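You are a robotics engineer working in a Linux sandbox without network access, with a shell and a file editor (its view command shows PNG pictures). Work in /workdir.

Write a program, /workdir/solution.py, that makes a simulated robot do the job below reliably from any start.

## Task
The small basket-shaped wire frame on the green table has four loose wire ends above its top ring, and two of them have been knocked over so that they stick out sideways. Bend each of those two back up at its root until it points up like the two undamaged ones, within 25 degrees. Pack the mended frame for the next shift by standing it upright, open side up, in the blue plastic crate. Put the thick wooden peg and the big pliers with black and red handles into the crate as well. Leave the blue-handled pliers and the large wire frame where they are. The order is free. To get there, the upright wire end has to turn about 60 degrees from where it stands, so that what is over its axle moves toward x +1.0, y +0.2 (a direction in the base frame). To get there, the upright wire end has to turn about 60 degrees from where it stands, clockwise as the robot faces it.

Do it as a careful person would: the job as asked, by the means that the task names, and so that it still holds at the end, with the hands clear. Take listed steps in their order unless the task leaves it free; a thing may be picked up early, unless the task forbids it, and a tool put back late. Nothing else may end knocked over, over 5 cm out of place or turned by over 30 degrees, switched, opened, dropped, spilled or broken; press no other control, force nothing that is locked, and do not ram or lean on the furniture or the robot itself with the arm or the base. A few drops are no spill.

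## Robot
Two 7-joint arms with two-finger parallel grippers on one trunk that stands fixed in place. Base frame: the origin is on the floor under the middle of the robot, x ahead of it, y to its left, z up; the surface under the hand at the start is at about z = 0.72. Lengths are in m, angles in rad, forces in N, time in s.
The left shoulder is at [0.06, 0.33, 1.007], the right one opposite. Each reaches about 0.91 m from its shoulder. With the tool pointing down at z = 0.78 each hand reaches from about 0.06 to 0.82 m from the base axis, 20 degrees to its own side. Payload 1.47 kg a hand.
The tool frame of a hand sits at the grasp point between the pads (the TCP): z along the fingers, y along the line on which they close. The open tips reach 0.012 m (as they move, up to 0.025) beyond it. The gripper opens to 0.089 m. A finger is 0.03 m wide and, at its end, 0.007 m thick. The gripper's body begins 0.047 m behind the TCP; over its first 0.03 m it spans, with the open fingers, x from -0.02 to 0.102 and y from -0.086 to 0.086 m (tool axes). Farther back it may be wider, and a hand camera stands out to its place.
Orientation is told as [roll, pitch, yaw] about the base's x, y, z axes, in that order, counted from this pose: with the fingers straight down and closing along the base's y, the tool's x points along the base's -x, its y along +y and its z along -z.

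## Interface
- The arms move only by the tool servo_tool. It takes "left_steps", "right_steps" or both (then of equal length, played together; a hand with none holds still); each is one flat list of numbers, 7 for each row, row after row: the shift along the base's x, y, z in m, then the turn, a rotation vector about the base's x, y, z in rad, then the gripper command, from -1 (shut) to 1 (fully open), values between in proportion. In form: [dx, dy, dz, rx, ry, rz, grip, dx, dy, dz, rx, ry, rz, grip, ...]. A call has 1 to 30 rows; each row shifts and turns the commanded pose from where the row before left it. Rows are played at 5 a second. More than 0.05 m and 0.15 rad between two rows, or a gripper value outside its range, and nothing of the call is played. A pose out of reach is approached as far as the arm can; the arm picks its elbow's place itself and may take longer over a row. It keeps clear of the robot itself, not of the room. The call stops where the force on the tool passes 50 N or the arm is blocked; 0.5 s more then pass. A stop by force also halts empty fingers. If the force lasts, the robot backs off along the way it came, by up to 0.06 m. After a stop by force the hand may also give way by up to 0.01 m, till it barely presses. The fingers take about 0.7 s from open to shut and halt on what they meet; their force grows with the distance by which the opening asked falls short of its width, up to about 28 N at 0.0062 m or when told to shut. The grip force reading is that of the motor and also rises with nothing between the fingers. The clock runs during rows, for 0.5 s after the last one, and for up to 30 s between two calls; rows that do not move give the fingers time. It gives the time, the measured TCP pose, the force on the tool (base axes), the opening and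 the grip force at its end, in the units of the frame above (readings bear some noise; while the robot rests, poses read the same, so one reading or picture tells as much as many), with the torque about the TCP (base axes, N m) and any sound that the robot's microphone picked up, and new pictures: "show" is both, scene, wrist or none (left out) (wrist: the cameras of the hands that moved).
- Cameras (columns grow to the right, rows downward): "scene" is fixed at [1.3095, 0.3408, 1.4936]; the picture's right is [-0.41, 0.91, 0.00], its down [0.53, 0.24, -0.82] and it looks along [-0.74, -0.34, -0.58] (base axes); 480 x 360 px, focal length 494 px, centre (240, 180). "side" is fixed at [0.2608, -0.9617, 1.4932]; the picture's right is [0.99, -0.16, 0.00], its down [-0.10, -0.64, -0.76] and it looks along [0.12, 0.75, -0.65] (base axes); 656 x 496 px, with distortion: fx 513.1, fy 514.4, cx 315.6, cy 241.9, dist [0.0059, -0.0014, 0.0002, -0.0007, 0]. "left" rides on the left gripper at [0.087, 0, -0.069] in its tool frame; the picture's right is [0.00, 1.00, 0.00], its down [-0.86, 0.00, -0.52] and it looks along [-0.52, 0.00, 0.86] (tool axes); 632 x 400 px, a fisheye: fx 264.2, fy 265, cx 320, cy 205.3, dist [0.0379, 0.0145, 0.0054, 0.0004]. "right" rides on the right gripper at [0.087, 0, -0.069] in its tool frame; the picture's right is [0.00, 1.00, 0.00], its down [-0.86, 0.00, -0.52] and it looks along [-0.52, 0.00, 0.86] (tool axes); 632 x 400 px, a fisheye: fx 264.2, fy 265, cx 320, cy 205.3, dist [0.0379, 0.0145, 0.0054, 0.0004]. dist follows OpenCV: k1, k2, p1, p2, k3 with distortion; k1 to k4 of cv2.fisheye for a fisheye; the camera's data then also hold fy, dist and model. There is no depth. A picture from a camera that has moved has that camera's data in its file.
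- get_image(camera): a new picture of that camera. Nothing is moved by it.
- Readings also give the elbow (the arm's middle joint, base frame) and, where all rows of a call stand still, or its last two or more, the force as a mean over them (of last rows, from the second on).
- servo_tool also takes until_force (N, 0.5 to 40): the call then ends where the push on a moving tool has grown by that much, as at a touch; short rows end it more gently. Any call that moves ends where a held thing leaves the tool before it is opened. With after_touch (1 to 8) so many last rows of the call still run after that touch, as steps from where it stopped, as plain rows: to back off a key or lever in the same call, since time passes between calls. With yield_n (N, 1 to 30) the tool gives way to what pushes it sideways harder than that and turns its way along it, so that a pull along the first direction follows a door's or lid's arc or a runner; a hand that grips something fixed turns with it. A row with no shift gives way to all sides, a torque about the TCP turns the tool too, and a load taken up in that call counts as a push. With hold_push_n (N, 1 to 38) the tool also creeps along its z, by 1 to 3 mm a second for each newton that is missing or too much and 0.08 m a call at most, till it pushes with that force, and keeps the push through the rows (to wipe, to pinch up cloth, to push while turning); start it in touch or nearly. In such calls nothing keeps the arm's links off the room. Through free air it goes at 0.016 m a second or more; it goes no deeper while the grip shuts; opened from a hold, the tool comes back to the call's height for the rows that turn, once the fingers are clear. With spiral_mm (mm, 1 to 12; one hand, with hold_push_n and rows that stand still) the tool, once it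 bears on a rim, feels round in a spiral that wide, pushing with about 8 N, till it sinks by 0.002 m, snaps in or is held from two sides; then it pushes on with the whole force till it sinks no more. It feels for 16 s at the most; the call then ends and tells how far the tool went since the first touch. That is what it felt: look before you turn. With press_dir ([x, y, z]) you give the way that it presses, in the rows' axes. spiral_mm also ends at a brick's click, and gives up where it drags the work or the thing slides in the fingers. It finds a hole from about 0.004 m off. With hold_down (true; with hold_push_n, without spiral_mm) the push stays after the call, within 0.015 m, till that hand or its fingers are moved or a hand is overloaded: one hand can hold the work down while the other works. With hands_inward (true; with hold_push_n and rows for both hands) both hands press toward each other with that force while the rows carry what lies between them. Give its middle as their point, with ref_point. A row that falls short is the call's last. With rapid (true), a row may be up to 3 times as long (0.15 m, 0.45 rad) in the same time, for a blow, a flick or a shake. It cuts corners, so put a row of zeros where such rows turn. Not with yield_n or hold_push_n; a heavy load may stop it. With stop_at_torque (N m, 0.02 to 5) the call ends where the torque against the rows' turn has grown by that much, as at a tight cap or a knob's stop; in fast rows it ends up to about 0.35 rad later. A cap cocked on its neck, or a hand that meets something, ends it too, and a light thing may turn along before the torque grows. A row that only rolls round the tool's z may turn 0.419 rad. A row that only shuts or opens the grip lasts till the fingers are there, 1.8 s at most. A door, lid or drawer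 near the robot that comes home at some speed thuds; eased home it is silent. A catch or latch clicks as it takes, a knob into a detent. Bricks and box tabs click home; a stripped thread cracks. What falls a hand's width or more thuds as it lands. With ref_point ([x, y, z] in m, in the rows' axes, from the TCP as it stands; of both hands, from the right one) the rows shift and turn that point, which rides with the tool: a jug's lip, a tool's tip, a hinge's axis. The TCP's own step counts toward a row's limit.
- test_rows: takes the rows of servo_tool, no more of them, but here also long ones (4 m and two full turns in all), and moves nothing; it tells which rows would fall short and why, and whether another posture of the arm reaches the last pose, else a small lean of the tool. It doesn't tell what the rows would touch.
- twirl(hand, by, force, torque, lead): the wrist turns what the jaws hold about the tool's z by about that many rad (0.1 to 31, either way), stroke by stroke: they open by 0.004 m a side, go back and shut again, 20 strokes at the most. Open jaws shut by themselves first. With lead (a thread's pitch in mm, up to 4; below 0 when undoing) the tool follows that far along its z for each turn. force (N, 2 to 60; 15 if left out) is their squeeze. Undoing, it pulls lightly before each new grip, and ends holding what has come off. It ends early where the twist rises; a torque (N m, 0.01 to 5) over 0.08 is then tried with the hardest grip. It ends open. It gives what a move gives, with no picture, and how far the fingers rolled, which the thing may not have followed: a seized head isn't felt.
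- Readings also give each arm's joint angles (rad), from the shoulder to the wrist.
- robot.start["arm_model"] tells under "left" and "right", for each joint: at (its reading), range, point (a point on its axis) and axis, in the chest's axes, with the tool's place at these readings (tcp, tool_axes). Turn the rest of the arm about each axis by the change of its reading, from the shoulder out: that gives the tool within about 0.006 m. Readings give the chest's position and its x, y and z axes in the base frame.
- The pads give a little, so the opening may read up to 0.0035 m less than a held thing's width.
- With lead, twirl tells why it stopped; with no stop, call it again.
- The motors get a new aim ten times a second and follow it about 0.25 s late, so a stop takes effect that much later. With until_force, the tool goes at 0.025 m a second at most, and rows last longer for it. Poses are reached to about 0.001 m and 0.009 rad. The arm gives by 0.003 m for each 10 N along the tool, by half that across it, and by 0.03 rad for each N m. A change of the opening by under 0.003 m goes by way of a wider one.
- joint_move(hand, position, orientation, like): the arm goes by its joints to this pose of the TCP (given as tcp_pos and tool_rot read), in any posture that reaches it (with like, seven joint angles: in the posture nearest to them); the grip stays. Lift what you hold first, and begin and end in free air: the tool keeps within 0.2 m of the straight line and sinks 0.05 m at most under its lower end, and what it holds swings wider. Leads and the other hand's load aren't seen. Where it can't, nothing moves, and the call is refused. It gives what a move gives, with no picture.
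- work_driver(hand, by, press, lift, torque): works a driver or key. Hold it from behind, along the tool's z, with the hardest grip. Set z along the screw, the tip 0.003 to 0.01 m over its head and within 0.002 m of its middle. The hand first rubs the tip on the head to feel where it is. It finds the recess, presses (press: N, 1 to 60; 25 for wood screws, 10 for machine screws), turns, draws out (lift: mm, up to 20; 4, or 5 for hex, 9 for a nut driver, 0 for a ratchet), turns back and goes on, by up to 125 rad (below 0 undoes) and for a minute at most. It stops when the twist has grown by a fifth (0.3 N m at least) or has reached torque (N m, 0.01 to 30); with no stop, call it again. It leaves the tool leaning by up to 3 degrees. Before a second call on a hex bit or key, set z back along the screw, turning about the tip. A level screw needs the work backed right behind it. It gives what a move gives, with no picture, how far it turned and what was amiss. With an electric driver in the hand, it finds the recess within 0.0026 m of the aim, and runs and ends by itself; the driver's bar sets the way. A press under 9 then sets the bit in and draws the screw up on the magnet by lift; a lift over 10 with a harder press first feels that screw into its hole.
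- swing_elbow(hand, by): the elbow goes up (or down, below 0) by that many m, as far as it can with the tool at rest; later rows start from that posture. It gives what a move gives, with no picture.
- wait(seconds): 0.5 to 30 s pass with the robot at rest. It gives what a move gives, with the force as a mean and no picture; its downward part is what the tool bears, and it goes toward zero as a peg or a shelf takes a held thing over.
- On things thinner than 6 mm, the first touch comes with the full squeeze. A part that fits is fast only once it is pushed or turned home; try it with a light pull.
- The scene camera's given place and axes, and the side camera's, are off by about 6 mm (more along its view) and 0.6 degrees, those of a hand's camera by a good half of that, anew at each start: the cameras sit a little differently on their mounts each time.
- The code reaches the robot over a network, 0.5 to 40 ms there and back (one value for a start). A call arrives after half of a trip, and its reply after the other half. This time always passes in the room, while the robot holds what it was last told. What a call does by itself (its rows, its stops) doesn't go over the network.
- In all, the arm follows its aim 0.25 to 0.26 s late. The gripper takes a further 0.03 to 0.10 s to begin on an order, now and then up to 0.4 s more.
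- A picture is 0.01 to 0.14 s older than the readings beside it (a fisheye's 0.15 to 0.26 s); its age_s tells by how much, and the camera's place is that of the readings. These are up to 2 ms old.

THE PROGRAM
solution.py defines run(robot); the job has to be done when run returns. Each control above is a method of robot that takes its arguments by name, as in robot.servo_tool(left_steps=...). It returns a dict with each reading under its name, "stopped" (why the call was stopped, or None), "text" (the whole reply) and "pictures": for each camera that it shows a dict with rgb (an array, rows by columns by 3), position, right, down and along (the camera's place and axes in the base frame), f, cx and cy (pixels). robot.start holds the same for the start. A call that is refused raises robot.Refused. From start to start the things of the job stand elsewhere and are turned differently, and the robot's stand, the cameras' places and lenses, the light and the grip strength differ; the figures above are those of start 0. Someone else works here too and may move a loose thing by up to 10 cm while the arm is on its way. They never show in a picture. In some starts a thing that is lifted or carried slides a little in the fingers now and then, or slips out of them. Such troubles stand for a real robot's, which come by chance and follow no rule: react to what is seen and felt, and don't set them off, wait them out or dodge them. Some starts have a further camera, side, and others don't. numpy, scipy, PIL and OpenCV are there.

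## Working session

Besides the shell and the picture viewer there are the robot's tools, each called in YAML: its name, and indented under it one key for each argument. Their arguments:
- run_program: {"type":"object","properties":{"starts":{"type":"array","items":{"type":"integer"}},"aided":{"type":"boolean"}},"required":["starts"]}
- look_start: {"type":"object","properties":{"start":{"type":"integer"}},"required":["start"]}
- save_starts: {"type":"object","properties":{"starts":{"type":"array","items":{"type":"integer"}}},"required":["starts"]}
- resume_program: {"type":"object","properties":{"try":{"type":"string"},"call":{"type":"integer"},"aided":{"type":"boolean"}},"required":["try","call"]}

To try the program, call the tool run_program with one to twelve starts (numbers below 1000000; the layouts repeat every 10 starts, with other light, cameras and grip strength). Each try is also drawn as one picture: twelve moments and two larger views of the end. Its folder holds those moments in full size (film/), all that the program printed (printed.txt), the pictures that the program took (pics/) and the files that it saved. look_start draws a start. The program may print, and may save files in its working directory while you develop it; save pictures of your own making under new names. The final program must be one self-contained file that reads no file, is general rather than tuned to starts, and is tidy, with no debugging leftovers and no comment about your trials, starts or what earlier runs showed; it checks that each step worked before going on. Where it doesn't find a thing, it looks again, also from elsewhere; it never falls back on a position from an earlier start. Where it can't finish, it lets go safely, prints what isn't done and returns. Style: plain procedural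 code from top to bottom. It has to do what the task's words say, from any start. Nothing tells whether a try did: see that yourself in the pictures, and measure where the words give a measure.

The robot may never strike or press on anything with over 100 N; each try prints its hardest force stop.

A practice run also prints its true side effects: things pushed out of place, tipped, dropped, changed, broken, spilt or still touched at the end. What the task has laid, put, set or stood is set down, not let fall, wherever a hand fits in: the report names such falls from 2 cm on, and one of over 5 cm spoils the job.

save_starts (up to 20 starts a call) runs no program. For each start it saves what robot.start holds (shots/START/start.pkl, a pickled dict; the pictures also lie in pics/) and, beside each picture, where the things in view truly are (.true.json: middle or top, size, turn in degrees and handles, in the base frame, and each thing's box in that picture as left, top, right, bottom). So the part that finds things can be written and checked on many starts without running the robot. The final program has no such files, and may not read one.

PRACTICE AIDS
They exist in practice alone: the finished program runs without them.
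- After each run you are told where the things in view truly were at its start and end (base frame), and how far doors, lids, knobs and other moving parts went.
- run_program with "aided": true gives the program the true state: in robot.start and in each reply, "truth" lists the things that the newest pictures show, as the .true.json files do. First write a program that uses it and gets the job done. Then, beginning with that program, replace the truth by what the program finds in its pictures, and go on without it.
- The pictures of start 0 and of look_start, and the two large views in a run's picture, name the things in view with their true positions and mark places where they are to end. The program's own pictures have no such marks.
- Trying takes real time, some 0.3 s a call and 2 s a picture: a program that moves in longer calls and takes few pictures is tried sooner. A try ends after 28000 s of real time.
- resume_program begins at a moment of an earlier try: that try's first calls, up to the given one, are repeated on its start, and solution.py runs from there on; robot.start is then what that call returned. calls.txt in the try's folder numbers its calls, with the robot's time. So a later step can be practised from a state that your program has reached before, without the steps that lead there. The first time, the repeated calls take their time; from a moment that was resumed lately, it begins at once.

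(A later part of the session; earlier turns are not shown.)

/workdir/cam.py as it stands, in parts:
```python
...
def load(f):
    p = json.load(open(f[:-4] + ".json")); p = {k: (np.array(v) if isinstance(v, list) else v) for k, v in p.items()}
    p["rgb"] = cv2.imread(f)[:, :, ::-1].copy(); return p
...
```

View /workdir/v/m.png

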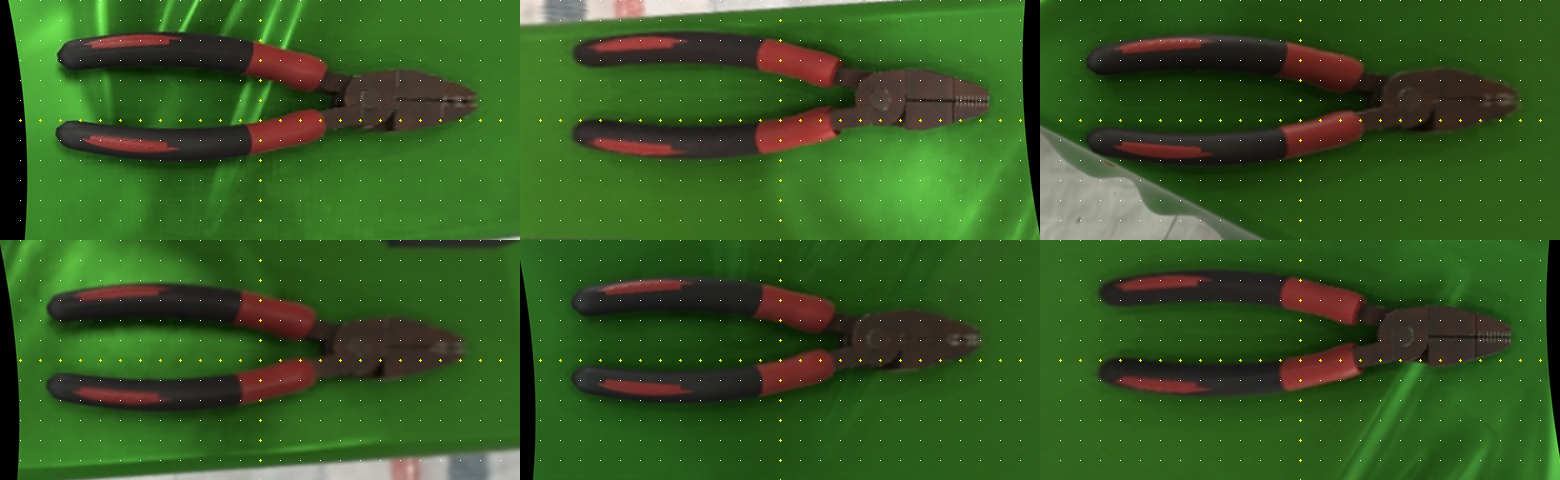

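```bash
cd /workdir
cat > p1_head.py <<'E'
"""Mend the small wire frame and pack it into the crate with the peg and the big pliers."""
import cv2
import numpy as np
from scipy import ndimage, optimize
from scipy.spatial.transform import Rotation

# Sizes of the things (m).
TABLE = 0.72
RINGS = ((0.0860, 0.0990), (0.0790, 0.0500), (0.0660, 0.0015))  # radius and height, top ring first
RING_R, RING_H = RINGS[0]
END_LENGTH = 0.082
PEG_R, PEG_H = 0.02, 0.12
CRATE_HALF = np.array([0.2, 0.15])
CRATE_H, CRATE_FLOOR = 0.172, 0.013
BIG_R, BIG_H = 0.215, 0.30

UP = np.array([0.0, 0.0, 1.0])
DOWN_POSE = np.diag([-1.0, 1.0, -1.0])


class Failed(Exception):
    """A step could not be done."""


def heading(angle):
    angle = np.asarray(angle, float)
    return np.stack([np.cos(angle), np.sin(angle), np.zeros_like(angle)], -1)


def wrap(angle):
    return (angle + np.pi) % (2 * np.pi) - np.pi


def turned(vector):
    return Rotation.from_rotvec(vector).as_matrix()


def circle(count):
    return np.linspace(0, 2 * np.pi, count, endpoint=False)


E
cat > p2_see.py <<'E'
# ---------------------------------------------------------------- cameras

def project(pic, points):
    """Pixel places of points in the base frame."""
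    d = np.asarray(points, float) - pic["position"]
    x, y, z = d @ pic["right"], d @ pic["down"], d @ pic["along"]
    if pic.get("model") == "fisheye":
        k, r = pic["dist"], np.hypot(x, y) + 1e-9
        t = np.minimum(np.arctan2(r, z), 1.6)
        s = t * np.polyval([k[3], k[2], k[1], k[0], 1], t * t) / r
    else:
        s = 1 / np.maximum(z, 1e-3)
    return np.stack([pic["cx"] + pic["f"] * x * s, pic["cy"] + pic.get("fy", pic["f"]) * y * s], -1)


def rays(pic, pixels):
    """Unit directions of pixels in the base frame."""
    x = (pixels[..., 0] - pic["cx"]) / pic["f"]
    y = (pixels[..., 1] - pic["cy"]) / pic.get("fy", pic["f"])
    z = np.ones_like(x)
    if pic.get("model") == "fisheye":
        k, r = pic["dist"], np.hypot(x, y) + 1e-9
        t = r
        for _ in range(8):
            t = r / np.polyval([k[3], k[2], k[1], k[0], 1], t * t)
        x, y, z = x / r * np.sin(t), y / r * np.sin(t), np.cos(t)
    d = x[..., None] * pic["right"] + y[..., None] * pic["down"] + z[..., None] * pic["along"]
    return d / np.linalg.norm(d, axis=-1, keepdims=True)


def sample(image, pixels):
    """Image values at pixel places, zero outside the picture."""
    flat = pixels.reshape(-1, 2).astype(np.float32)
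    grid = np.pad(flat, ((0, -len(flat) % 512), (0, 0))).reshape(-1, 512, 2)
    values = cv2.remap(image, grid, None, cv2.INTER_LINEAR)
    return values.reshape((-1,) + image.shape[2:])[:len(flat)].reshape(pixels.shape[:-1] + image.shape[2:])


def plane(centre, half, step, z):
    """A level grid of points around a centre; rows run along x."""
    half = np.broadcast_to(half, 2)
    xs, ys = (centre[i] + step * np.arange(-round(half[i] / step), round(half[i] / step) + 1) for i in (0, 1))
    return np.stack(np.broadcast_arrays(xs[:, None], ys[None, :], z), -1)


def ramp(value, low, high):
    return np.clip((value - low) / (high - low), 0, 1).astype(np.float32)


def hand_boxes(opening):
    """Boxes (lower corner, upper corner) that hold the hand, in its tool frame."""
    half, knuckle = opening / 2, 0.058 + 0.03 * np.sqrt(opening / 0.089)
    tip = 0.025 - 0.013 * (opening / 0.089) ** 2
    return np.array([
        [[-0.016, half, -0.022], [0.016, half + 0.012, tip]],
        [[-0.016, -half - 0.012, -0.022], [0.016, -half, tip]],
        [[-0.016, half, -0.047], [0.016, half + 0.028, -0.018]],
        [[-0.016, -half - 0.028, -0.047], [0.016, -half, -0.018]],
        [[-0.016, -knuckle, -0.085], [0.016, knuckle, -0.047]],
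        [[-0.036, -0.053, -0.16], [0.036, 0.053, -0.047]],
        [[-0.06, -0.02, -0.118], [-0.036, 0.02, -0.076]],
        [[0.07, -0.015, -0.1], [0.106, 0.015, -0.06]],
        [[0.036, -0.007, -0.125], [0.075, 0.007, -0.088]],
        [[-0.05, -0.055, -0.3], [0.05, 0.055, -0.16]]])


def prepare(pic, hand=None):
    """Add colour layers and a wire filter to a picture; hand is (place, axes, opening) for a hand camera."""
    pic = dict(pic)
    rgb = cv2.GaussianBlur(pic["rgb"].astype(np.float32), (0, 0), 0.6)
    r, g, b = np.moveaxis(rgb + 4, -1, 0)
    valid = np.ones(r.shape, np.uint8)
    if hand is not None:
        valid = (cv2.GaussianBlur(rgb.max(2), (0, 0), 1.5) > 8).astype(np.uint8)
        place, axes, opening = hand
        grid = np.stack(np.meshgrid(*[np.linspace(0, 1, 4)] * 3), -1).reshape(-1, 3)
        for low, high in hand_boxes(opening)[:4]:
            outline = project(pic, place + (low + grid * (high - low)) @ axes.T)
            cv2.fillConvexPoly(valid, cv2.convexHull(outline.astype(np.int32)), 0)
        valid[int(0.86 * len(valid)):] = 0
        valid = cv2.erode(valid, np.ones((9, 9), np.uint8))
    pic["valid"] = valid = valid.astype(np.float32)
    pic["green"] = ramp(g / np.maximum(r, b), 1.1, 1.45) * valid
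    pic["blue"] = ramp(b / r, 1.3, 1.5) * ramp(b / g, 1.08, 1.22) * valid
    pic["red"] = ramp(r / np.maximum(g, b), 1.6, 2.0) * valid
    pic["wood"] = ramp(r / g, 0.98, 1.1) * ramp(r / g, 1.7, 1.55) * ramp(g / b, 1.12, 1.22) * ramp(r, 40, 55) * valid
    pic["dark"] = ramp(g / np.maximum(r, b), 1.45, 1.1) * ramp(g, 150, 110) * (1 - pic["blue"]) * valid
    high, low = rgb.max(2), rgb.min(2)
    colour = 0.5 * np.log(high - low + 10) + (high - low) / (high + 12)
    pic["curve"] = np.stack([ndimage.gaussian_filter(colour, 1.3, order) * valid * 1.3 ** 2
                             for order in ((0, 2), (1, 1), (2, 0))], -1)
    return pic


def wire_along(pic, points, directions):
    """How much the picture shows a thin grey wire through these points in these directions (-0.3 to 1)."""
    at = project(pic, points)
    t = project(pic, points + 0.001 * directions) - at
    t /= np.linalg.norm(t, axis=-1, keepdims=True) + 1e-9
    xx, xy, yy = np.moveaxis(sample(pic["curve"], at), -1, 0)
    across = t[..., 1] ** 2 * xx - 2 * t[..., 0] * t[..., 1] * xy + t[..., 0] ** 2 * yy
    lengthwise = xx + yy - across
    return np.maximum(np.tanh((across - 0.7 * np.abs(lengthwise)) / 0.05), -0.3)


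def climb(score, start, steps):
    """Local maximum of score near start, and its value."""
    start, steps = np.asarray(start, float), np.asarray(steps, float)
    simplex = np.vstack([np.zeros(len(start)), np.eye(len(start))])
    best = optimize.minimize(lambda v: -score(start + v * steps), simplex[0], method="Nelder-Mead",
                             options={"initial_simplex": simplex, "xatol": 0.05, "fatol": 1.0, "maxfev": 200})
    return start + best.x * steps, -best.fun


# ---------------------------------------------------------------- the small frame

def ring_scores(pic, feet, count=48):
    """Mean wire response of each of the three rings, for frames that stand at these feet."""
    a = circle(count)
    rings = np.array([r * heading(a) + h * UP for r, h in RINGS])
    return wire_along(pic, np.asarray(feet)[..., None, None, :] + rings, heading(a + np.pi / 2)).mean(-1)


def find_rings(pic, centre, half, floor):
    """Foot of the upright small frame in one picture, and the weakest ring's score."""
    step = 0.0025
    grid = plane(centre, np.add(half, 0.09), step, floor)
    xx, xy, yy = np.moveaxis(pic["curve"], -1, 0)
    spread = np.hypot((xx - yy) / 2, xy)
    ridge = np.tanh(np.maximum((xx + yy) / 2 + spread, 0) / 0.05)
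    radius = np.linalg.norm(plane((0, 0), 0.1, step, 0), axis=-1)
    total = 0
    for r, h in RINGS:
        band, wide = (np.exp(-0.5 * ((radius - r) / s) ** 2) for s in (0.002, 0.007))
        kernel = band / band.sum() - wide / wide.sum()
        total = total + cv2.filter2D(sample(ridge, project(pic, grid + h * UP)), -1, kernel)
    total[np.any(np.abs(grid[..., :2] - centre[:2]) > half, -1)] = -1
    peaks = np.argwhere(total == ndimage.maximum_filter(total, 7))
    peaks = peaks[np.argsort(-total[tuple(peaks.T)])[:6]]
    fits = []
    for foot in grid[tuple(peaks.T)]:
        view = foot + 0.05 * UP - pic["position"]
        tries = (foot + plane((0, 0), 0.004, 0.002, 0)[:, :, None]
                 + np.linspace(-0.012, 0.012, 5)[:, None] * view / np.linalg.norm(view)).reshape(-1, 3)
        scores = ring_scores(pic, tries).mean(-1)
        fits.append((scores.max(), tries[scores.argmax()]))
    foot, _ = climb(lambda f: ring_scores(pic, f, 96).mean(), max(fits, key=lambda f: f[0])[1], [0.0015] * 3)
    return foot, ring_scores(pic, foot, 96).mean()


def end_direction(azimuth, lean):
    lean = np.asarray(lean, float)[..., None]
    return heading(azimuth) * np.sin(lean) + UP * np.cos(lean)


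def find_ends(views):
    """Azimuth, outward lean and score of the four wire ends, from (picture, foot in that picture) pairs."""
    azimuths, leans = circle(240), np.radians(np.arange(-36, 101, 2))
    roots = RING_R * heading(azimuths) + RING_H * UP
    directions = end_direction(azimuths[:, None], leans[None, :])[:, :, None]
    ends = roots[:, None, None] + directions * np.linspace(0.008, 0.07, 20)[:, None]
    heights = np.linspace(0.008, 0.092, 20)
    radii = np.interp(heights, [h for _, h in RINGS[::-1]], [r for r, _ in RINGS[::-1]])
    ribs = heading(azimuths)[:, None] * radii[:, None] + heights[:, None] * UP
    score, rib_score = 0, 0
    for pic, foot in views:
        score = score + ndimage.maximum_filter1d(wire_along(pic, foot + ends, directions).mean(-1), 2, 0, mode="wrap")
        rib_score = rib_score + wire_along(pic, foot + ribs, np.gradient(ribs, axis=1) / 0.004).mean(-1)
    score = score / len(views)
    rib_score = np.tile(rib_score.reshape(8, -1).mean(0), 2) / len(views)
    first = np.argmax(score.max(1).reshape(4, -1).mean(0) + rib_score)
    found = []
    for i in first + 60 * np.arange(4):
        near = score[np.arange(i - 1, i + 2) % 240].max(0)
        found.append({"azimuth": azimuths[i] - np.pi / 480, "lean": leans[near.argmax()], "score": near.max()})
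    return found


E
cat > dev.py <<'E'
import pickle, time, glob, json
exec(open('/workdir/p1_head.py').read()); exec(open('/workdir/p2_see.py').read())
def data(s):
    D=pickle.load(open(f'/workdir/runs/006_start{s}/pics.pkl','rb'))
    D['pics']=[prepare(p,(*p['pose'],0.089)) for p in D['pics']]
    return D
E
cat > t6.py <<'E'
from dev import *
# fit ring shape
obs=[]
for s in range(20,30):
    D=data(s); c=np.array(D['T']['small started wire frame']['centre']); c[2]=0.72
    for p in D['pics']:
        if p['tag']=='frame':
            f,sc=find_rings(p,c+[0.01,0.02,0],0.05,0.72); obs.append((p,f,c))
import dev
shape=np.array(RINGS)
a=circle(96)
def rs(p,f,r,h): return wire_along(p,f+r*heading(a)+h*UP,heading(a+np.pi/2)).mean()
for it in range(4):
    for k in range(3):
        shape[k],v=climb(lambda x: np.mean([rs(p,f,*x) for p,f,c in obs]),shape[k],[.003,.003])
    obs=[(p,climb(lambda f:np.mean([rs(p,f,*x) for x in shape]),f,[.002]*3)[0],c) for p,f,c in obs]
    d=np.array([f-c for p,f,c in obs]); print(shape.round(4).tolist(),d.mean(0).round(4),d.std(0).round(4),np.mean([np.mean([rs(p,f,*x) for x in shape]) for p,f,c in obs]))
E
time python3 t6.py
```

```text
[[0.0851, 0.0993], [0.0794, 0.0496], [0.0668, 0.0006]] [ 0.0002 -0.0016  0.    ] [0.0032 0.0026 0.004 ] 0.9448759594846561
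[[0.0851, 0.0993], [0.0794, 0.0496], [0.0668, 0.0006]] [ 0.0002 -0.0016 -0.    ] [0.0032 0.0026 0.004 ] 0.9449143261312785
[[0.0851, 0.0993], [0.0794, 0.0496], [0.0668, 0.0006]] [ 0.0002 -0.0016  0.    ] [0.0032 0.0026 0.004 ] 0.9449187810368176
[[0.0851, 0.0993], [0.0794, 0.0496], [0.0668, 0.0006]] [ 0.0002 -0.0016  0.    ] [0.0032 0.0026 0.004 ] 0.9449191594053401
real	0m13.720s
user	0m12.817s
sys	0m0.707s
```

```bash
cd /workdir && ls && cat p1_head.py && cat p2_see.py && cat dev.py && cat lib0.py
```

```text
cam.py
dev.py
lib0.py
mont.py
p1_head.py
p2_see.py
pics
runs
shots
solution.py
start0
sum.py
t1.py
t2.py
t3.py
t4.py
t5.py
t6.py
v
"""Mend the small wire frame and pack it into the crate with the peg and the big pliers."""
import cv2
import numpy as np
from scipy import ndimage, optimize
from scipy.spatial.transform import Rotation

# Sizes of the things (m).
TABLE = 0.72
RINGS = ((0.0860, 0.0990), (0.0790, 0.0500), (0.0660, 0.0015))  # radius and height, top ring first
RING_R, RING_H = RINGS[0]
END_LENGTH = 0.082
PEG_R, PEG_H = 0.02, 0.12
CRATE_HALF = np.array([0.2, 0.15])
CRATE_H, CRATE_FLOOR = 0.172, 0.013
BIG_R, BIG_H = 0.215, 0.30

UP = np.array([0.0, 0.0, 1.0])
DOWN_POSE = np.diag([-1.0, 1.0, -1.0])


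class Failed(Exception):
    """A step could not be done."""


def heading(angle):
    angle = np.asarray(angle, float)
    return np.stack([np.cos(angle), np.sin(angle), np.zeros_like(angle)], -1)


def wrap(angle):
    return (angle + np.pi) % (2 * np.pi) - np.pi


def turned(vector):
    return Rotation.from_rotvec(vector).as_matrix()


def circle(count):
    return np.linspace(0, 2 * np.pi, count, endpoint=False)


# ---------------------------------------------------------------- cameras

def project(pic, points):
    """Pixel places of points in the base frame."""
    d = np.asarray(points, float) - pic["position"]
    x, y, z = d @ pic["right"], d @ pic["down"], d @ pic["along"]
    if pic.get("model") == "fisheye":
        k, r = pic["dist"], np.hypot(x, y) + 1e-9
        t = np.minimum(np.arctan2(r, z), 1.6)
        s = t * np.polyval([k[3], k[2], k[1], k[0], 1], t * t) / r
    else:
        s = 1 / np.maximum(z, 1e-3)
    return np.stack([pic["cx"] + pic["f"] * x * s, pic["cy"] + pic.get("fy", pic["f"]) * y * s], -1)


def rays(pic, pixels):
    """Unit directions of pixels in the base frame."""
    x = (pixels[..., 0] - pic["cx"]) / pic["f"]
    y = (pixels[..., 1] - pic["cy"]) / pic.get("fy", pic["f"])
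    z = np.ones_like(x)
    if pic.get("model") == "fisheye":
        k, r = pic["dist"], np.hypot(x, y) + 1e-9
        t = r
        for _ in range(8):
            t = r / np.polyval([k[3], k[2], k[1], k[0], 1], t * t)
        x, y, z = x / r * np.sin(t), y / r * np.sin(t), np.cos(t)
    d = x[..., None] * pic["right"] + y[..., None] * pic["down"] + z[..., None] * pic["along"]
    return d / np.linalg.norm(d, axis=-1, keepdims=True)


def sample(image, pixels):
    """Image values at pixel places, zero outside the picture."""
    flat = pixels.reshape(-1, 2).astype(np.float32)
    grid = np.pad(flat, ((0, -len(flat) % 512), (0, 0))).reshape(-1, 512, 2)
    values = cv2.remap(image, grid, None, cv2.INTER_LINEAR)
    return values.reshape((-1,) + image.shape[2:])[:len(flat)].reshape(pixels.shape[:-1] + image.shape[2:])


def plane(centre, half, step, z):
    """A level grid of points around a centre; rows run along x."""
    half = np.broadcast_to(half, 2)
    xs, ys = (centre[i] + step * np.arange(-round(half[i] / step), round(half[i] / step) + 1) for i in (0, 1))
    return np.stack(np.broadcast_arrays(xs[:, None], ys[None, :], z), -1)


def ramp(value, low, high):
    return np.clip((value - low) / (high - low), 0, 1).astype(np.float32)


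def hand_boxes(opening):
    """Boxes (lower corner, upper corner) that hold the hand, in its tool frame."""
    half, knuckle = opening / 2, 0.058 + 0.03 * np.sqrt(opening / 0.089)
    tip = 0.025 - 0.013 * (opening / 0.089) ** 2
    return np.array([
        [[-0.016, half, -0.022], [0.016, half + 0.012, tip]],
        [[-0.016, -half - 0.012, -0.022], [0.016, -half, tip]],
        [[-0.016, half, -0.047], [0.016, half + 0.028, -0.018]],
        [[-0.016, -half - 0.028, -0.047], [0.016, -half, -0.018]],
        [[-0.016, -knuckle, -0.085], [0.016, knuckle, -0.047]],
        [[-0.036, -0.053, -0.16], [0.036, 0.053, -0.047]],
        [[-0.06, -0.02, -0.118], [-0.036, 0.02, -0.076]],
        [[0.07, -0.015, -0.1], [0.106, 0.015, -0.06]],
        [[0.036, -0.007, -0.125], [0.075, 0.007, -0.088]],
        [[-0.05, -0.055, -0.3], [0.05, 0.055, -0.16]]])


def prepare(pic, hand=None):
    """Add colour layers and a wire filter to a picture; hand is (place, axes, opening) for a hand camera."""
    pic = dict(pic)
    rgb = cv2.GaussianBlur(pic["rgb"].astype(np.float32), (0, 0), 0.6)
    r, g, b = np.moveaxis(rgb + 4, -1, 0)
    valid = np.ones(r.shape, np.uint8)
    if hand is not None:
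        valid = (cv2.GaussianBlur(rgb.max(2), (0, 0), 1.5) > 8).astype(np.uint8)
        place, axes, opening = hand
        grid = np.stack(np.meshgrid(*[np.linspace(0, 1, 4)] * 3), -1).reshape(-1, 3)
        for low, high in hand_boxes(opening)[:4]:
            outline = project(pic, place + (low + grid * (high - low)) @ axes.T)
            cv2.fillConvexPoly(valid, cv2.convexHull(outline.astype(np.int32)), 0)
        valid[int(0.86 * len(valid)):] = 0
        valid = cv2.erode(valid, np.ones((9, 9), np.uint8))
    pic["valid"] = valid = valid.astype(np.float32)
    pic["green"] = ramp(g / np.maximum(r, b), 1.1, 1.45) * valid
    pic["blue"] = ramp(b / r, 1.3, 1.5) * ramp(b / g, 1.08, 1.22) * valid
    pic["red"] = ramp(r / np.maximum(g, b), 1.6, 2.0) * valid
    pic["wood"] = ramp(r / g, 0.98, 1.1) * ramp(r / g, 1.7, 1.55) * ramp(g / b, 1.12, 1.22) * ramp(r, 40, 55) * valid
    pic["dark"] = ramp(g / np.maximum(r, b), 1.45, 1.1) * ramp(g, 150, 110) * (1 - pic["blue"]) * valid
    high, low = rgb.max(2), rgb.min(2)
    colour = 0.5 * np.log(high - low + 10) + (high - low) / (high + 12)
    pic["curve"] = np.stack([ndimage.gaussian_filter(colour, 1.3, order) * valid * 1.3 ** 2
                             for order in ((0, 2), (1, 1), (2, 0))], -1)
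    return pic


def wire_along(pic, points, directions):
    """How much the picture shows a thin grey wire through these points in these directions (-0.3 to 1)."""
    at = project(pic, points)
    t = project(pic, points + 0.001 * directions) - at
    t /= np.linalg.norm(t, axis=-1, keepdims=True) + 1e-9
    xx, xy, yy = np.moveaxis(sample(pic["curve"], at), -1, 0)
    across = t[..., 1] ** 2 * xx - 2 * t[..., 0] * t[..., 1] * xy + t[..., 0] ** 2 * yy
    lengthwise = xx + yy - across
    return np.maximum(np.tanh((across - 0.7 * np.abs(lengthwise)) / 0.05), -0.3)


def climb(score, start, steps):
    """Local maximum of score near start, and its value."""
    start, steps = np.asarray(start, float), np.asarray(steps, float)
    simplex = np.vstack([np.zeros(len(start)), np.eye(len(start))])
    best = optimize.minimize(lambda v: -score(start + v * steps), simplex[0], method="Nelder-Mead",
                             options={"initial_simplex": simplex, "xatol": 0.05, "fatol": 1.0, "maxfev": 200})
    return start + best.x * steps, -best.fun


# ---------------------------------------------------------------- the small frame

def ring_scores(pic, feet, count=48):
    """Mean wire response of each of the three rings, for frames that stand at these feet."""
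    a = circle(count)
    rings = np.array([r * heading(a) + h * UP for r, h in RINGS])
    return wire_along(pic, np.asarray(feet)[..., None, None, :] + rings, heading(a + np.pi / 2)).mean(-1)


def find_rings(pic, centre, half, floor):
    """Foot of the upright small frame in one picture, and the weakest ring's score."""
    step = 0.0025
    grid = plane(centre, np.add(half, 0.09), step, floor)
    xx, xy, yy = np.moveaxis(pic["curve"], -1, 0)
    spread = np.hypot((xx - yy) / 2, xy)
    ridge = np.tanh(np.maximum((xx + yy) / 2 + spread, 0) / 0.05)
    radius = np.linalg.norm(plane((0, 0), 0.1, step, 0), axis=-1)
    total = 0
    for r, h in RINGS:
        band, wide = (np.exp(-0.5 * ((radius - r) / s) ** 2) for s in (0.002, 0.007))
        kernel = band / band.sum() - wide / wide.sum()
        total = total + cv2.filter2D(sample(ridge, project(pic, grid + h * UP)), -1, kernel)
    total[np.any(np.abs(grid[..., :2] - centre[:2]) > half, -1)] = -1
    peaks = np.argwhere(total == ndimage.maximum_filter(total, 7))
    peaks = peaks[np.argsort(-total[tuple(peaks.T)])[:6]]
    fits = []
    for foot in grid[tuple(peaks.T)]:
        view = foot + 0.05 * UP - pic["position"]
        tries = (foot + plane((0, 0), 0.004, 0.002, 0)[:, :, None]
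                 + np.linspace(-0.012, 0.012, 5)[:, None] * view / np.linalg.norm(view)).reshape(-1, 3)
        scores = ring_scores(pic, tries).mean(-1)
        fits.append((scores.max(), tries[scores.argmax()]))
    foot, _ = climb(lambda f: ring_scores(pic, f, 96).mean(), max(fits, key=lambda f: f[0])[1], [0.0015] * 3)
    return foot, ring_scores(pic, foot, 96).mean()


def end_direction(azimuth, lean):
    lean = np.asarray(lean, float)[..., None]
    return heading(azimuth) * np.sin(lean) + UP * np.cos(lean)


def find_ends(views):
    """Azimuth, outward lean and score of the four wire ends, from (picture, foot in that picture) pairs."""
    azimuths, leans = circle(240), np.radians(np.arange(-36, 101, 2))
    roots = RING_R * heading(azimuths) + RING_H * UP
    directions = end_direction(azimuths[:, None], leans[None, :])[:, :, None]
    ends = roots[:, None, None] + directions * np.linspace(0.008, 0.07, 20)[:, None]
    heights = np.linspace(0.008, 0.092, 20)
    radii = np.interp(heights, [h for _, h in RINGS[::-1]], [r for r, _ in RINGS[::-1]])
    ribs = heading(azimuths)[:, None] * radii[:, None] + heights[:, None] * UP
    score, rib_score = 0, 0
    for pic, foot in views:
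        score = score + ndimage.maximum_filter1d(wire_along(pic, foot + ends, directions).mean(-1), 2, 0, mode="wrap")
        rib_score = rib_score + wire_along(pic, foot + ribs, np.gradient(ribs, axis=1) / 0.004).mean(-1)
    score = score / len(views)
    rib_score = np.tile(rib_score.reshape(8, -1).mean(0), 2) / len(views)
    first = np.argmax(score.max(1).reshape(4, -1).mean(0) + rib_score)
    found = []
    for i in first + 60 * np.arange(4):
        near = score[np.arange(i - 1, i + 2) % 240].max(0)
        found.append({"azimuth": azimuths[i] - np.pi / 480, "lean": leans[near.argmax()], "score": near.max()})
    return found


import pickle, time, glob, json
exec(open('/workdir/p1_head.py').read()); exec(open('/workdir/p2_see.py').read())
def data(s):
    D=pickle.load(open(f'/workdir/runs/006_start{s}/pics.pkl','rb'))
    D['pics']=[prepare(p,(*p['pose'],0.089)) for p in D['pics']]
    return D
import numpy as np, cv2, pickle
from scipy.spatial.transform import Rotation as Rot
R0 = np.diag([-1.0, 1.0, -1.0])
S = {}
GRIP = {"left": 1.0, "right": 1.0}
def rot(rpy): return Rot.from_euler("xyz", rpy).as_matrix() @ R0
def note(r):
    for k, v in r.items():
        if k not in ("pictures",): S[k] = v
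    return r
def pose(h): return np.array(S[h + "_tcp_pos"]), rot(S[h + "_tool_rot"])
def rows_to(h, p, R, grip=None, step=0.04, turn=0.12, frm=None):
    p0, Ra = frm or pose(h)
    d = np.array(p) - p0
    w = Rot.from_matrix(R @ Ra.T).as_rotvec()
    n = max(1, int(np.ceil(max(np.linalg.norm(d) / step, np.linalg.norm(w) / turn))))
    g = GRIP[h] if grip is None else grip
    return [list(d / n) + list(w / n) + [g] for _ in range(n)]
def play(robot, h, rows, **kw):
    r = None
    for i in range(0, len(rows), 30):
        r = note(robot.servo_tool(**{h + "_steps": [float(v) for row in rows[i:i+30] for v in row]}, **kw))
        if r["stopped"]: print("STOP", h, r["stopped"]); break
    GRIP[h] = rows[-1][6]
    return r
def move(robot, h, p, R, grip=None, step=0.04, turn=0.12, **kw):
    r = play(robot, h, rows_to(h, p, R, grip, step, turn), **kw)
    q, Rq = pose(h)
    print("move", h, np.round(p, 3), "err", np.round(q - p, 4), np.round(Rot.from_matrix(Rq @ R.T).as_rotvec(), 3), "F", S[h + "_ft_force"], "w", S[h+"_grip_width"])
    return r
def snap(robot, cam):
    r = robot.get_image(camera=cam)
    return r["pictures"][cam], r
```

```bash
cd /workdir && cat solution.py && cat cam.py && cat mont.py && ls runs shots
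```

```text
import numpy as np, cv2, pickle
from scipy.spatial.transform import Rotation as Rot
R0 = np.diag([-1.0, 1.0, -1.0])
S = {}
GRIP = {"left": 1.0, "right": 1.0}
def rot(rpy): return Rot.from_euler("xyz", rpy).as_matrix() @ R0
def note(r):
    for k, v in r.items():
        if k not in ("pictures",): S[k] = v
    return r
def pose(h): return np.array(S[h + "_tcp_pos"]), rot(S[h + "_tool_rot"])
def rows_to(h, p, R, grip=None, step=0.04, turn=0.12, frm=None):
    p0, Ra = frm or pose(h)
    d = np.array(p) - p0
    w = Rot.from_matrix(R @ Ra.T).as_rotvec()
    n = max(1, int(np.ceil(max(np.linalg.norm(d) / step, np.linalg.norm(w) / turn))))
    g = GRIP[h] if grip is None else grip
    return [list(d / n) + list(w / n) + [g] for _ in range(n)]
def play(robot, h, rows, **kw):
    r = None
    for i in range(0, len(rows), 30):
        r = note(robot.servo_tool(**{h + "_steps": [float(v) for row in rows[i:i+30] for v in row]}, **kw))
        if r["stopped"]: print("STOP", h, r["stopped"]); break
    GRIP[h] = rows[-1][6]
    return r
def move(robot, h, p, R, grip=None, step=0.04, turn=0.12, **kw):
    r = play(robot, h, rows_to(h, p, R, grip, step, turn), **kw)
    q, Rq = pose(h)
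    if np.linalg.norm(q-p)>0.005: print("move", h, np.round(p, 3), "err", np.round(q - p, 4), np.round(Rot.from_matrix(Rq @ R.T).as_rotvec(), 3), "F", S[h + "_ft_force"], "w", S[h+"_grip_width"])
    return r
def snap(robot, cam):
    r = robot.get_image(camera=cam)
    return r["pictures"][cam], r
def go(robot, h, p, yaw, lean=(0,0)):
    p0, Ra = pose(h)
    y0 = YAW[h]; n = max(1, int(np.ceil(max(np.linalg.norm(np.array(p)-p0)/0.045, abs(yaw-y0)/0.14))))
    rows = []; frm = (p0, Ra)
    for i in range(1, n+1):
        to = (p0+(np.array(p)-p0)*i/n, rot([0,0,y0+(yaw-y0)*i/n]))
        rows += rows_to(h, *to, step=0.05, turn=0.149, frm=frm); frm = to
    play(robot, h, rows); YAW[h] = yaw
YAW = {"left": 0, "right": 0}
def run(robot):
    note(robot.start)
    T = {t["name"]: t for t in robot.start["truth"]}
    pics = []
    def shot(h, tag):
        p, r = snap(robot, h)
        for t in r["truth"]: T[t["name"]] = t
        p["tag"] = tag; p["hand"] = h; p["truth"] = r["truth"]; p["pose"] = pose(h); pics.append(p)
    go(robot, "right", [0.42,-0.42,1.15], -0.5); shot("right", "survey")
    go(robot, "left", [0.50,0.0,1.12], 0); shot("left", "survey")
    c = np.array(T["small started wire frame"]["centre"]); k = np.array(T["crate"]["top"])
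    go(robot, "left", [k[0]-0.05,k[1],1.10], 0.5); shot("left", "crate")
    go(robot, "left", [k[0],k[1],1.08], 1.57); shot("left", "crate")
    go(robot, "left", [c[0]-0.06,c[1]+0.08,0.98], 0.0); shot("left", "frame")
    go(robot, "left", [c[0]-0.08,c[1]-0.06,0.97], 0.5); shot("left", "frame")
    go(robot, "left", [0.30,0.45,1.12], 1.0)
    go(robot, "right", [c[0]-0.03,c[1],1.05], -0.0)
    go(robot, "right", [c[0]-0.03,c[1],0.97], -0.0); shot("right", "frame")
    go(robot, "right", [c[0]-0.05,c[1]+0.05,0.97], -0.8); shot("right", "frame")
    g = np.array(T["thick wooden mandrel"]["centre"])
    go(robot, "right", [g[0]-0.01,g[1],0.97], -0.5); shot("right", "peg")
    go(robot, "right", [g[0]-0.01,g[1],0.90], -0.5); shot("right", "peg")
    go(robot, "right", [g[0]-0.01,g[1],1.1], -0.5)
    q = np.array(T["combination pliers"]["centre"]); a = np.radians(T["combination pliers"]["yaw"]); a = a if a < 0 else a-np.pi
    go(robot, "right", [q[0]-0.03,q[1],1.1], a)
    go(robot, "right", [q[0]-0.03,q[1],0.95], a); shot("right", "pliers")
    go(robot, "right", [q[0]-0.03,q[1],0.83], a); shot("right", "pliers")
    play(robot, "right", [[0]*6+[-1]]*4)
    pickle.dump(dict(pics=pics, T=T, start=robot.start["pictures"]), open("pics.pkl", "wb"))
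import numpy as np, cv2, json, pickle, glob
def load(f):
    p = json.load(open(f[:-4] + ".json")); p = {k: (np.array(v) if isinstance(v, list) else v) for k, v in p.items()}
    p["rgb"] = cv2.imread(f)[:, :, ::-1].copy(); return p
def project(pic, pts):
    d = np.asarray(pts, float) - pic["position"]
    x, y, z = d @ pic["right"], d @ pic["down"], d @ pic["along"]
    k = pic.get("dist")
    if pic.get("model") == "fisheye":
        r = np.hypot(x, y) + 1e-9
        t = np.arctan2(r, z); t2 = t * t
        s = t * (1 + t2 * (k[0] + t2 * (k[1] + t2 * (k[2] + t2 * k[3])))) / r
    else:
        s = 1 / np.maximum(z, 1e-3)
    return np.stack([pic["cx"] + pic["f"] * x * s, pic["cy"] + pic.get("fy", pic["f"]) * y * s], -1)
def ray(pic, uv):
    uv = np.asarray(uv, float)
    x, y = (uv[..., 0] - pic["cx"]) / pic["f"], (uv[..., 1] - pic["cy"]) / pic.get("fy", pic["f"])
    if pic.get("model") == "fisheye":
        k = pic["dist"]; r = np.hypot(x, y) + 1e-9; t = r.copy()
        for _ in range(8):
            t2 = t*t; t = r / (1 + t2 * (k[0] + t2 * (k[1] + t2 * (k[2] + t2 * k[3]))))
        x, y, z = x / r * np.sin(t), y / r * np.sin(t), np.cos(t)
    else: z = np.ones_like(x)
    d = x[..., None] * pic["right"] + y[..., None] * pic["down"] + z[..., None] * pic["along"]
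    return d / np.linalg.norm(d, axis=-1, keepdims=True)
def ortho(pic, img, x0, x1, y0, y1, z, res):
    X, Y = np.meshgrid(np.arange(x0, x1, res), np.arange(y0, y1, res), indexing="ij")
    uv = project(pic, np.stack([X, Y, np.full_like(X, z)], -1)).astype(np.float32)
    return cv2.remap(img, uv[..., 0], uv[..., 1], cv2.INTER_LINEAR)
def truth(s):
    T = {}
    for f in glob.glob(f'shots/{s}/pics/*.true.json'):
        for t in json.load(open(f))['things']: T[t['name']] = t
    return T
import sys,cv2,numpy as np,glob
def mont(fs,out,cols=3,w=632):
    ims=[]
    for f in fs:
        i=cv2.imread(f); h=int(w*400/632)
        s=min(w/i.shape[1],h/i.shape[0]); i=cv2.resize(i,None,fx=s,fy=s,interpolation=cv2.INTER_AREA if s<1 else cv2.INTER_CUBIC)
        c=np.zeros((h,w,3),np.uint8); c[:i.shape[0],:i.shape[1]]=i[:h,:w]
        cv2.putText(c,f.split('/')[-1][:-4],(4,14),0,0.5,(0,255,255),1); ims.append(c)
    while len(ims)%cols: ims.append(np.zeros_like(ims[0]))
    cv2.imwrite(out,np.vstack([np.hstack(ims[i:i+cols]) for i in range(0,len(ims),cols)]))
if __name__=='__main__':
    mont(sys.argv[3:],'v/m.png',int(sys.argv[1]),int(sys.argv[2]))
runs:
002_start2
003_start2
004_start14
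004_start2
004_start3
004_start6
004_start7
004_start9
005_start0
006_start20
006_start21
006_start22
006_start23
006_start24
006_start25
006_start26
006_start27
006_start28
006_start29

shots:
0
1
10
11
12
13
14
15
16
17
18
19
2
3
30
31
32
33
34
35
36
37
38
39
4
40
41
42
43
44
45
46
47
48
49
5
6
7
8
9
```

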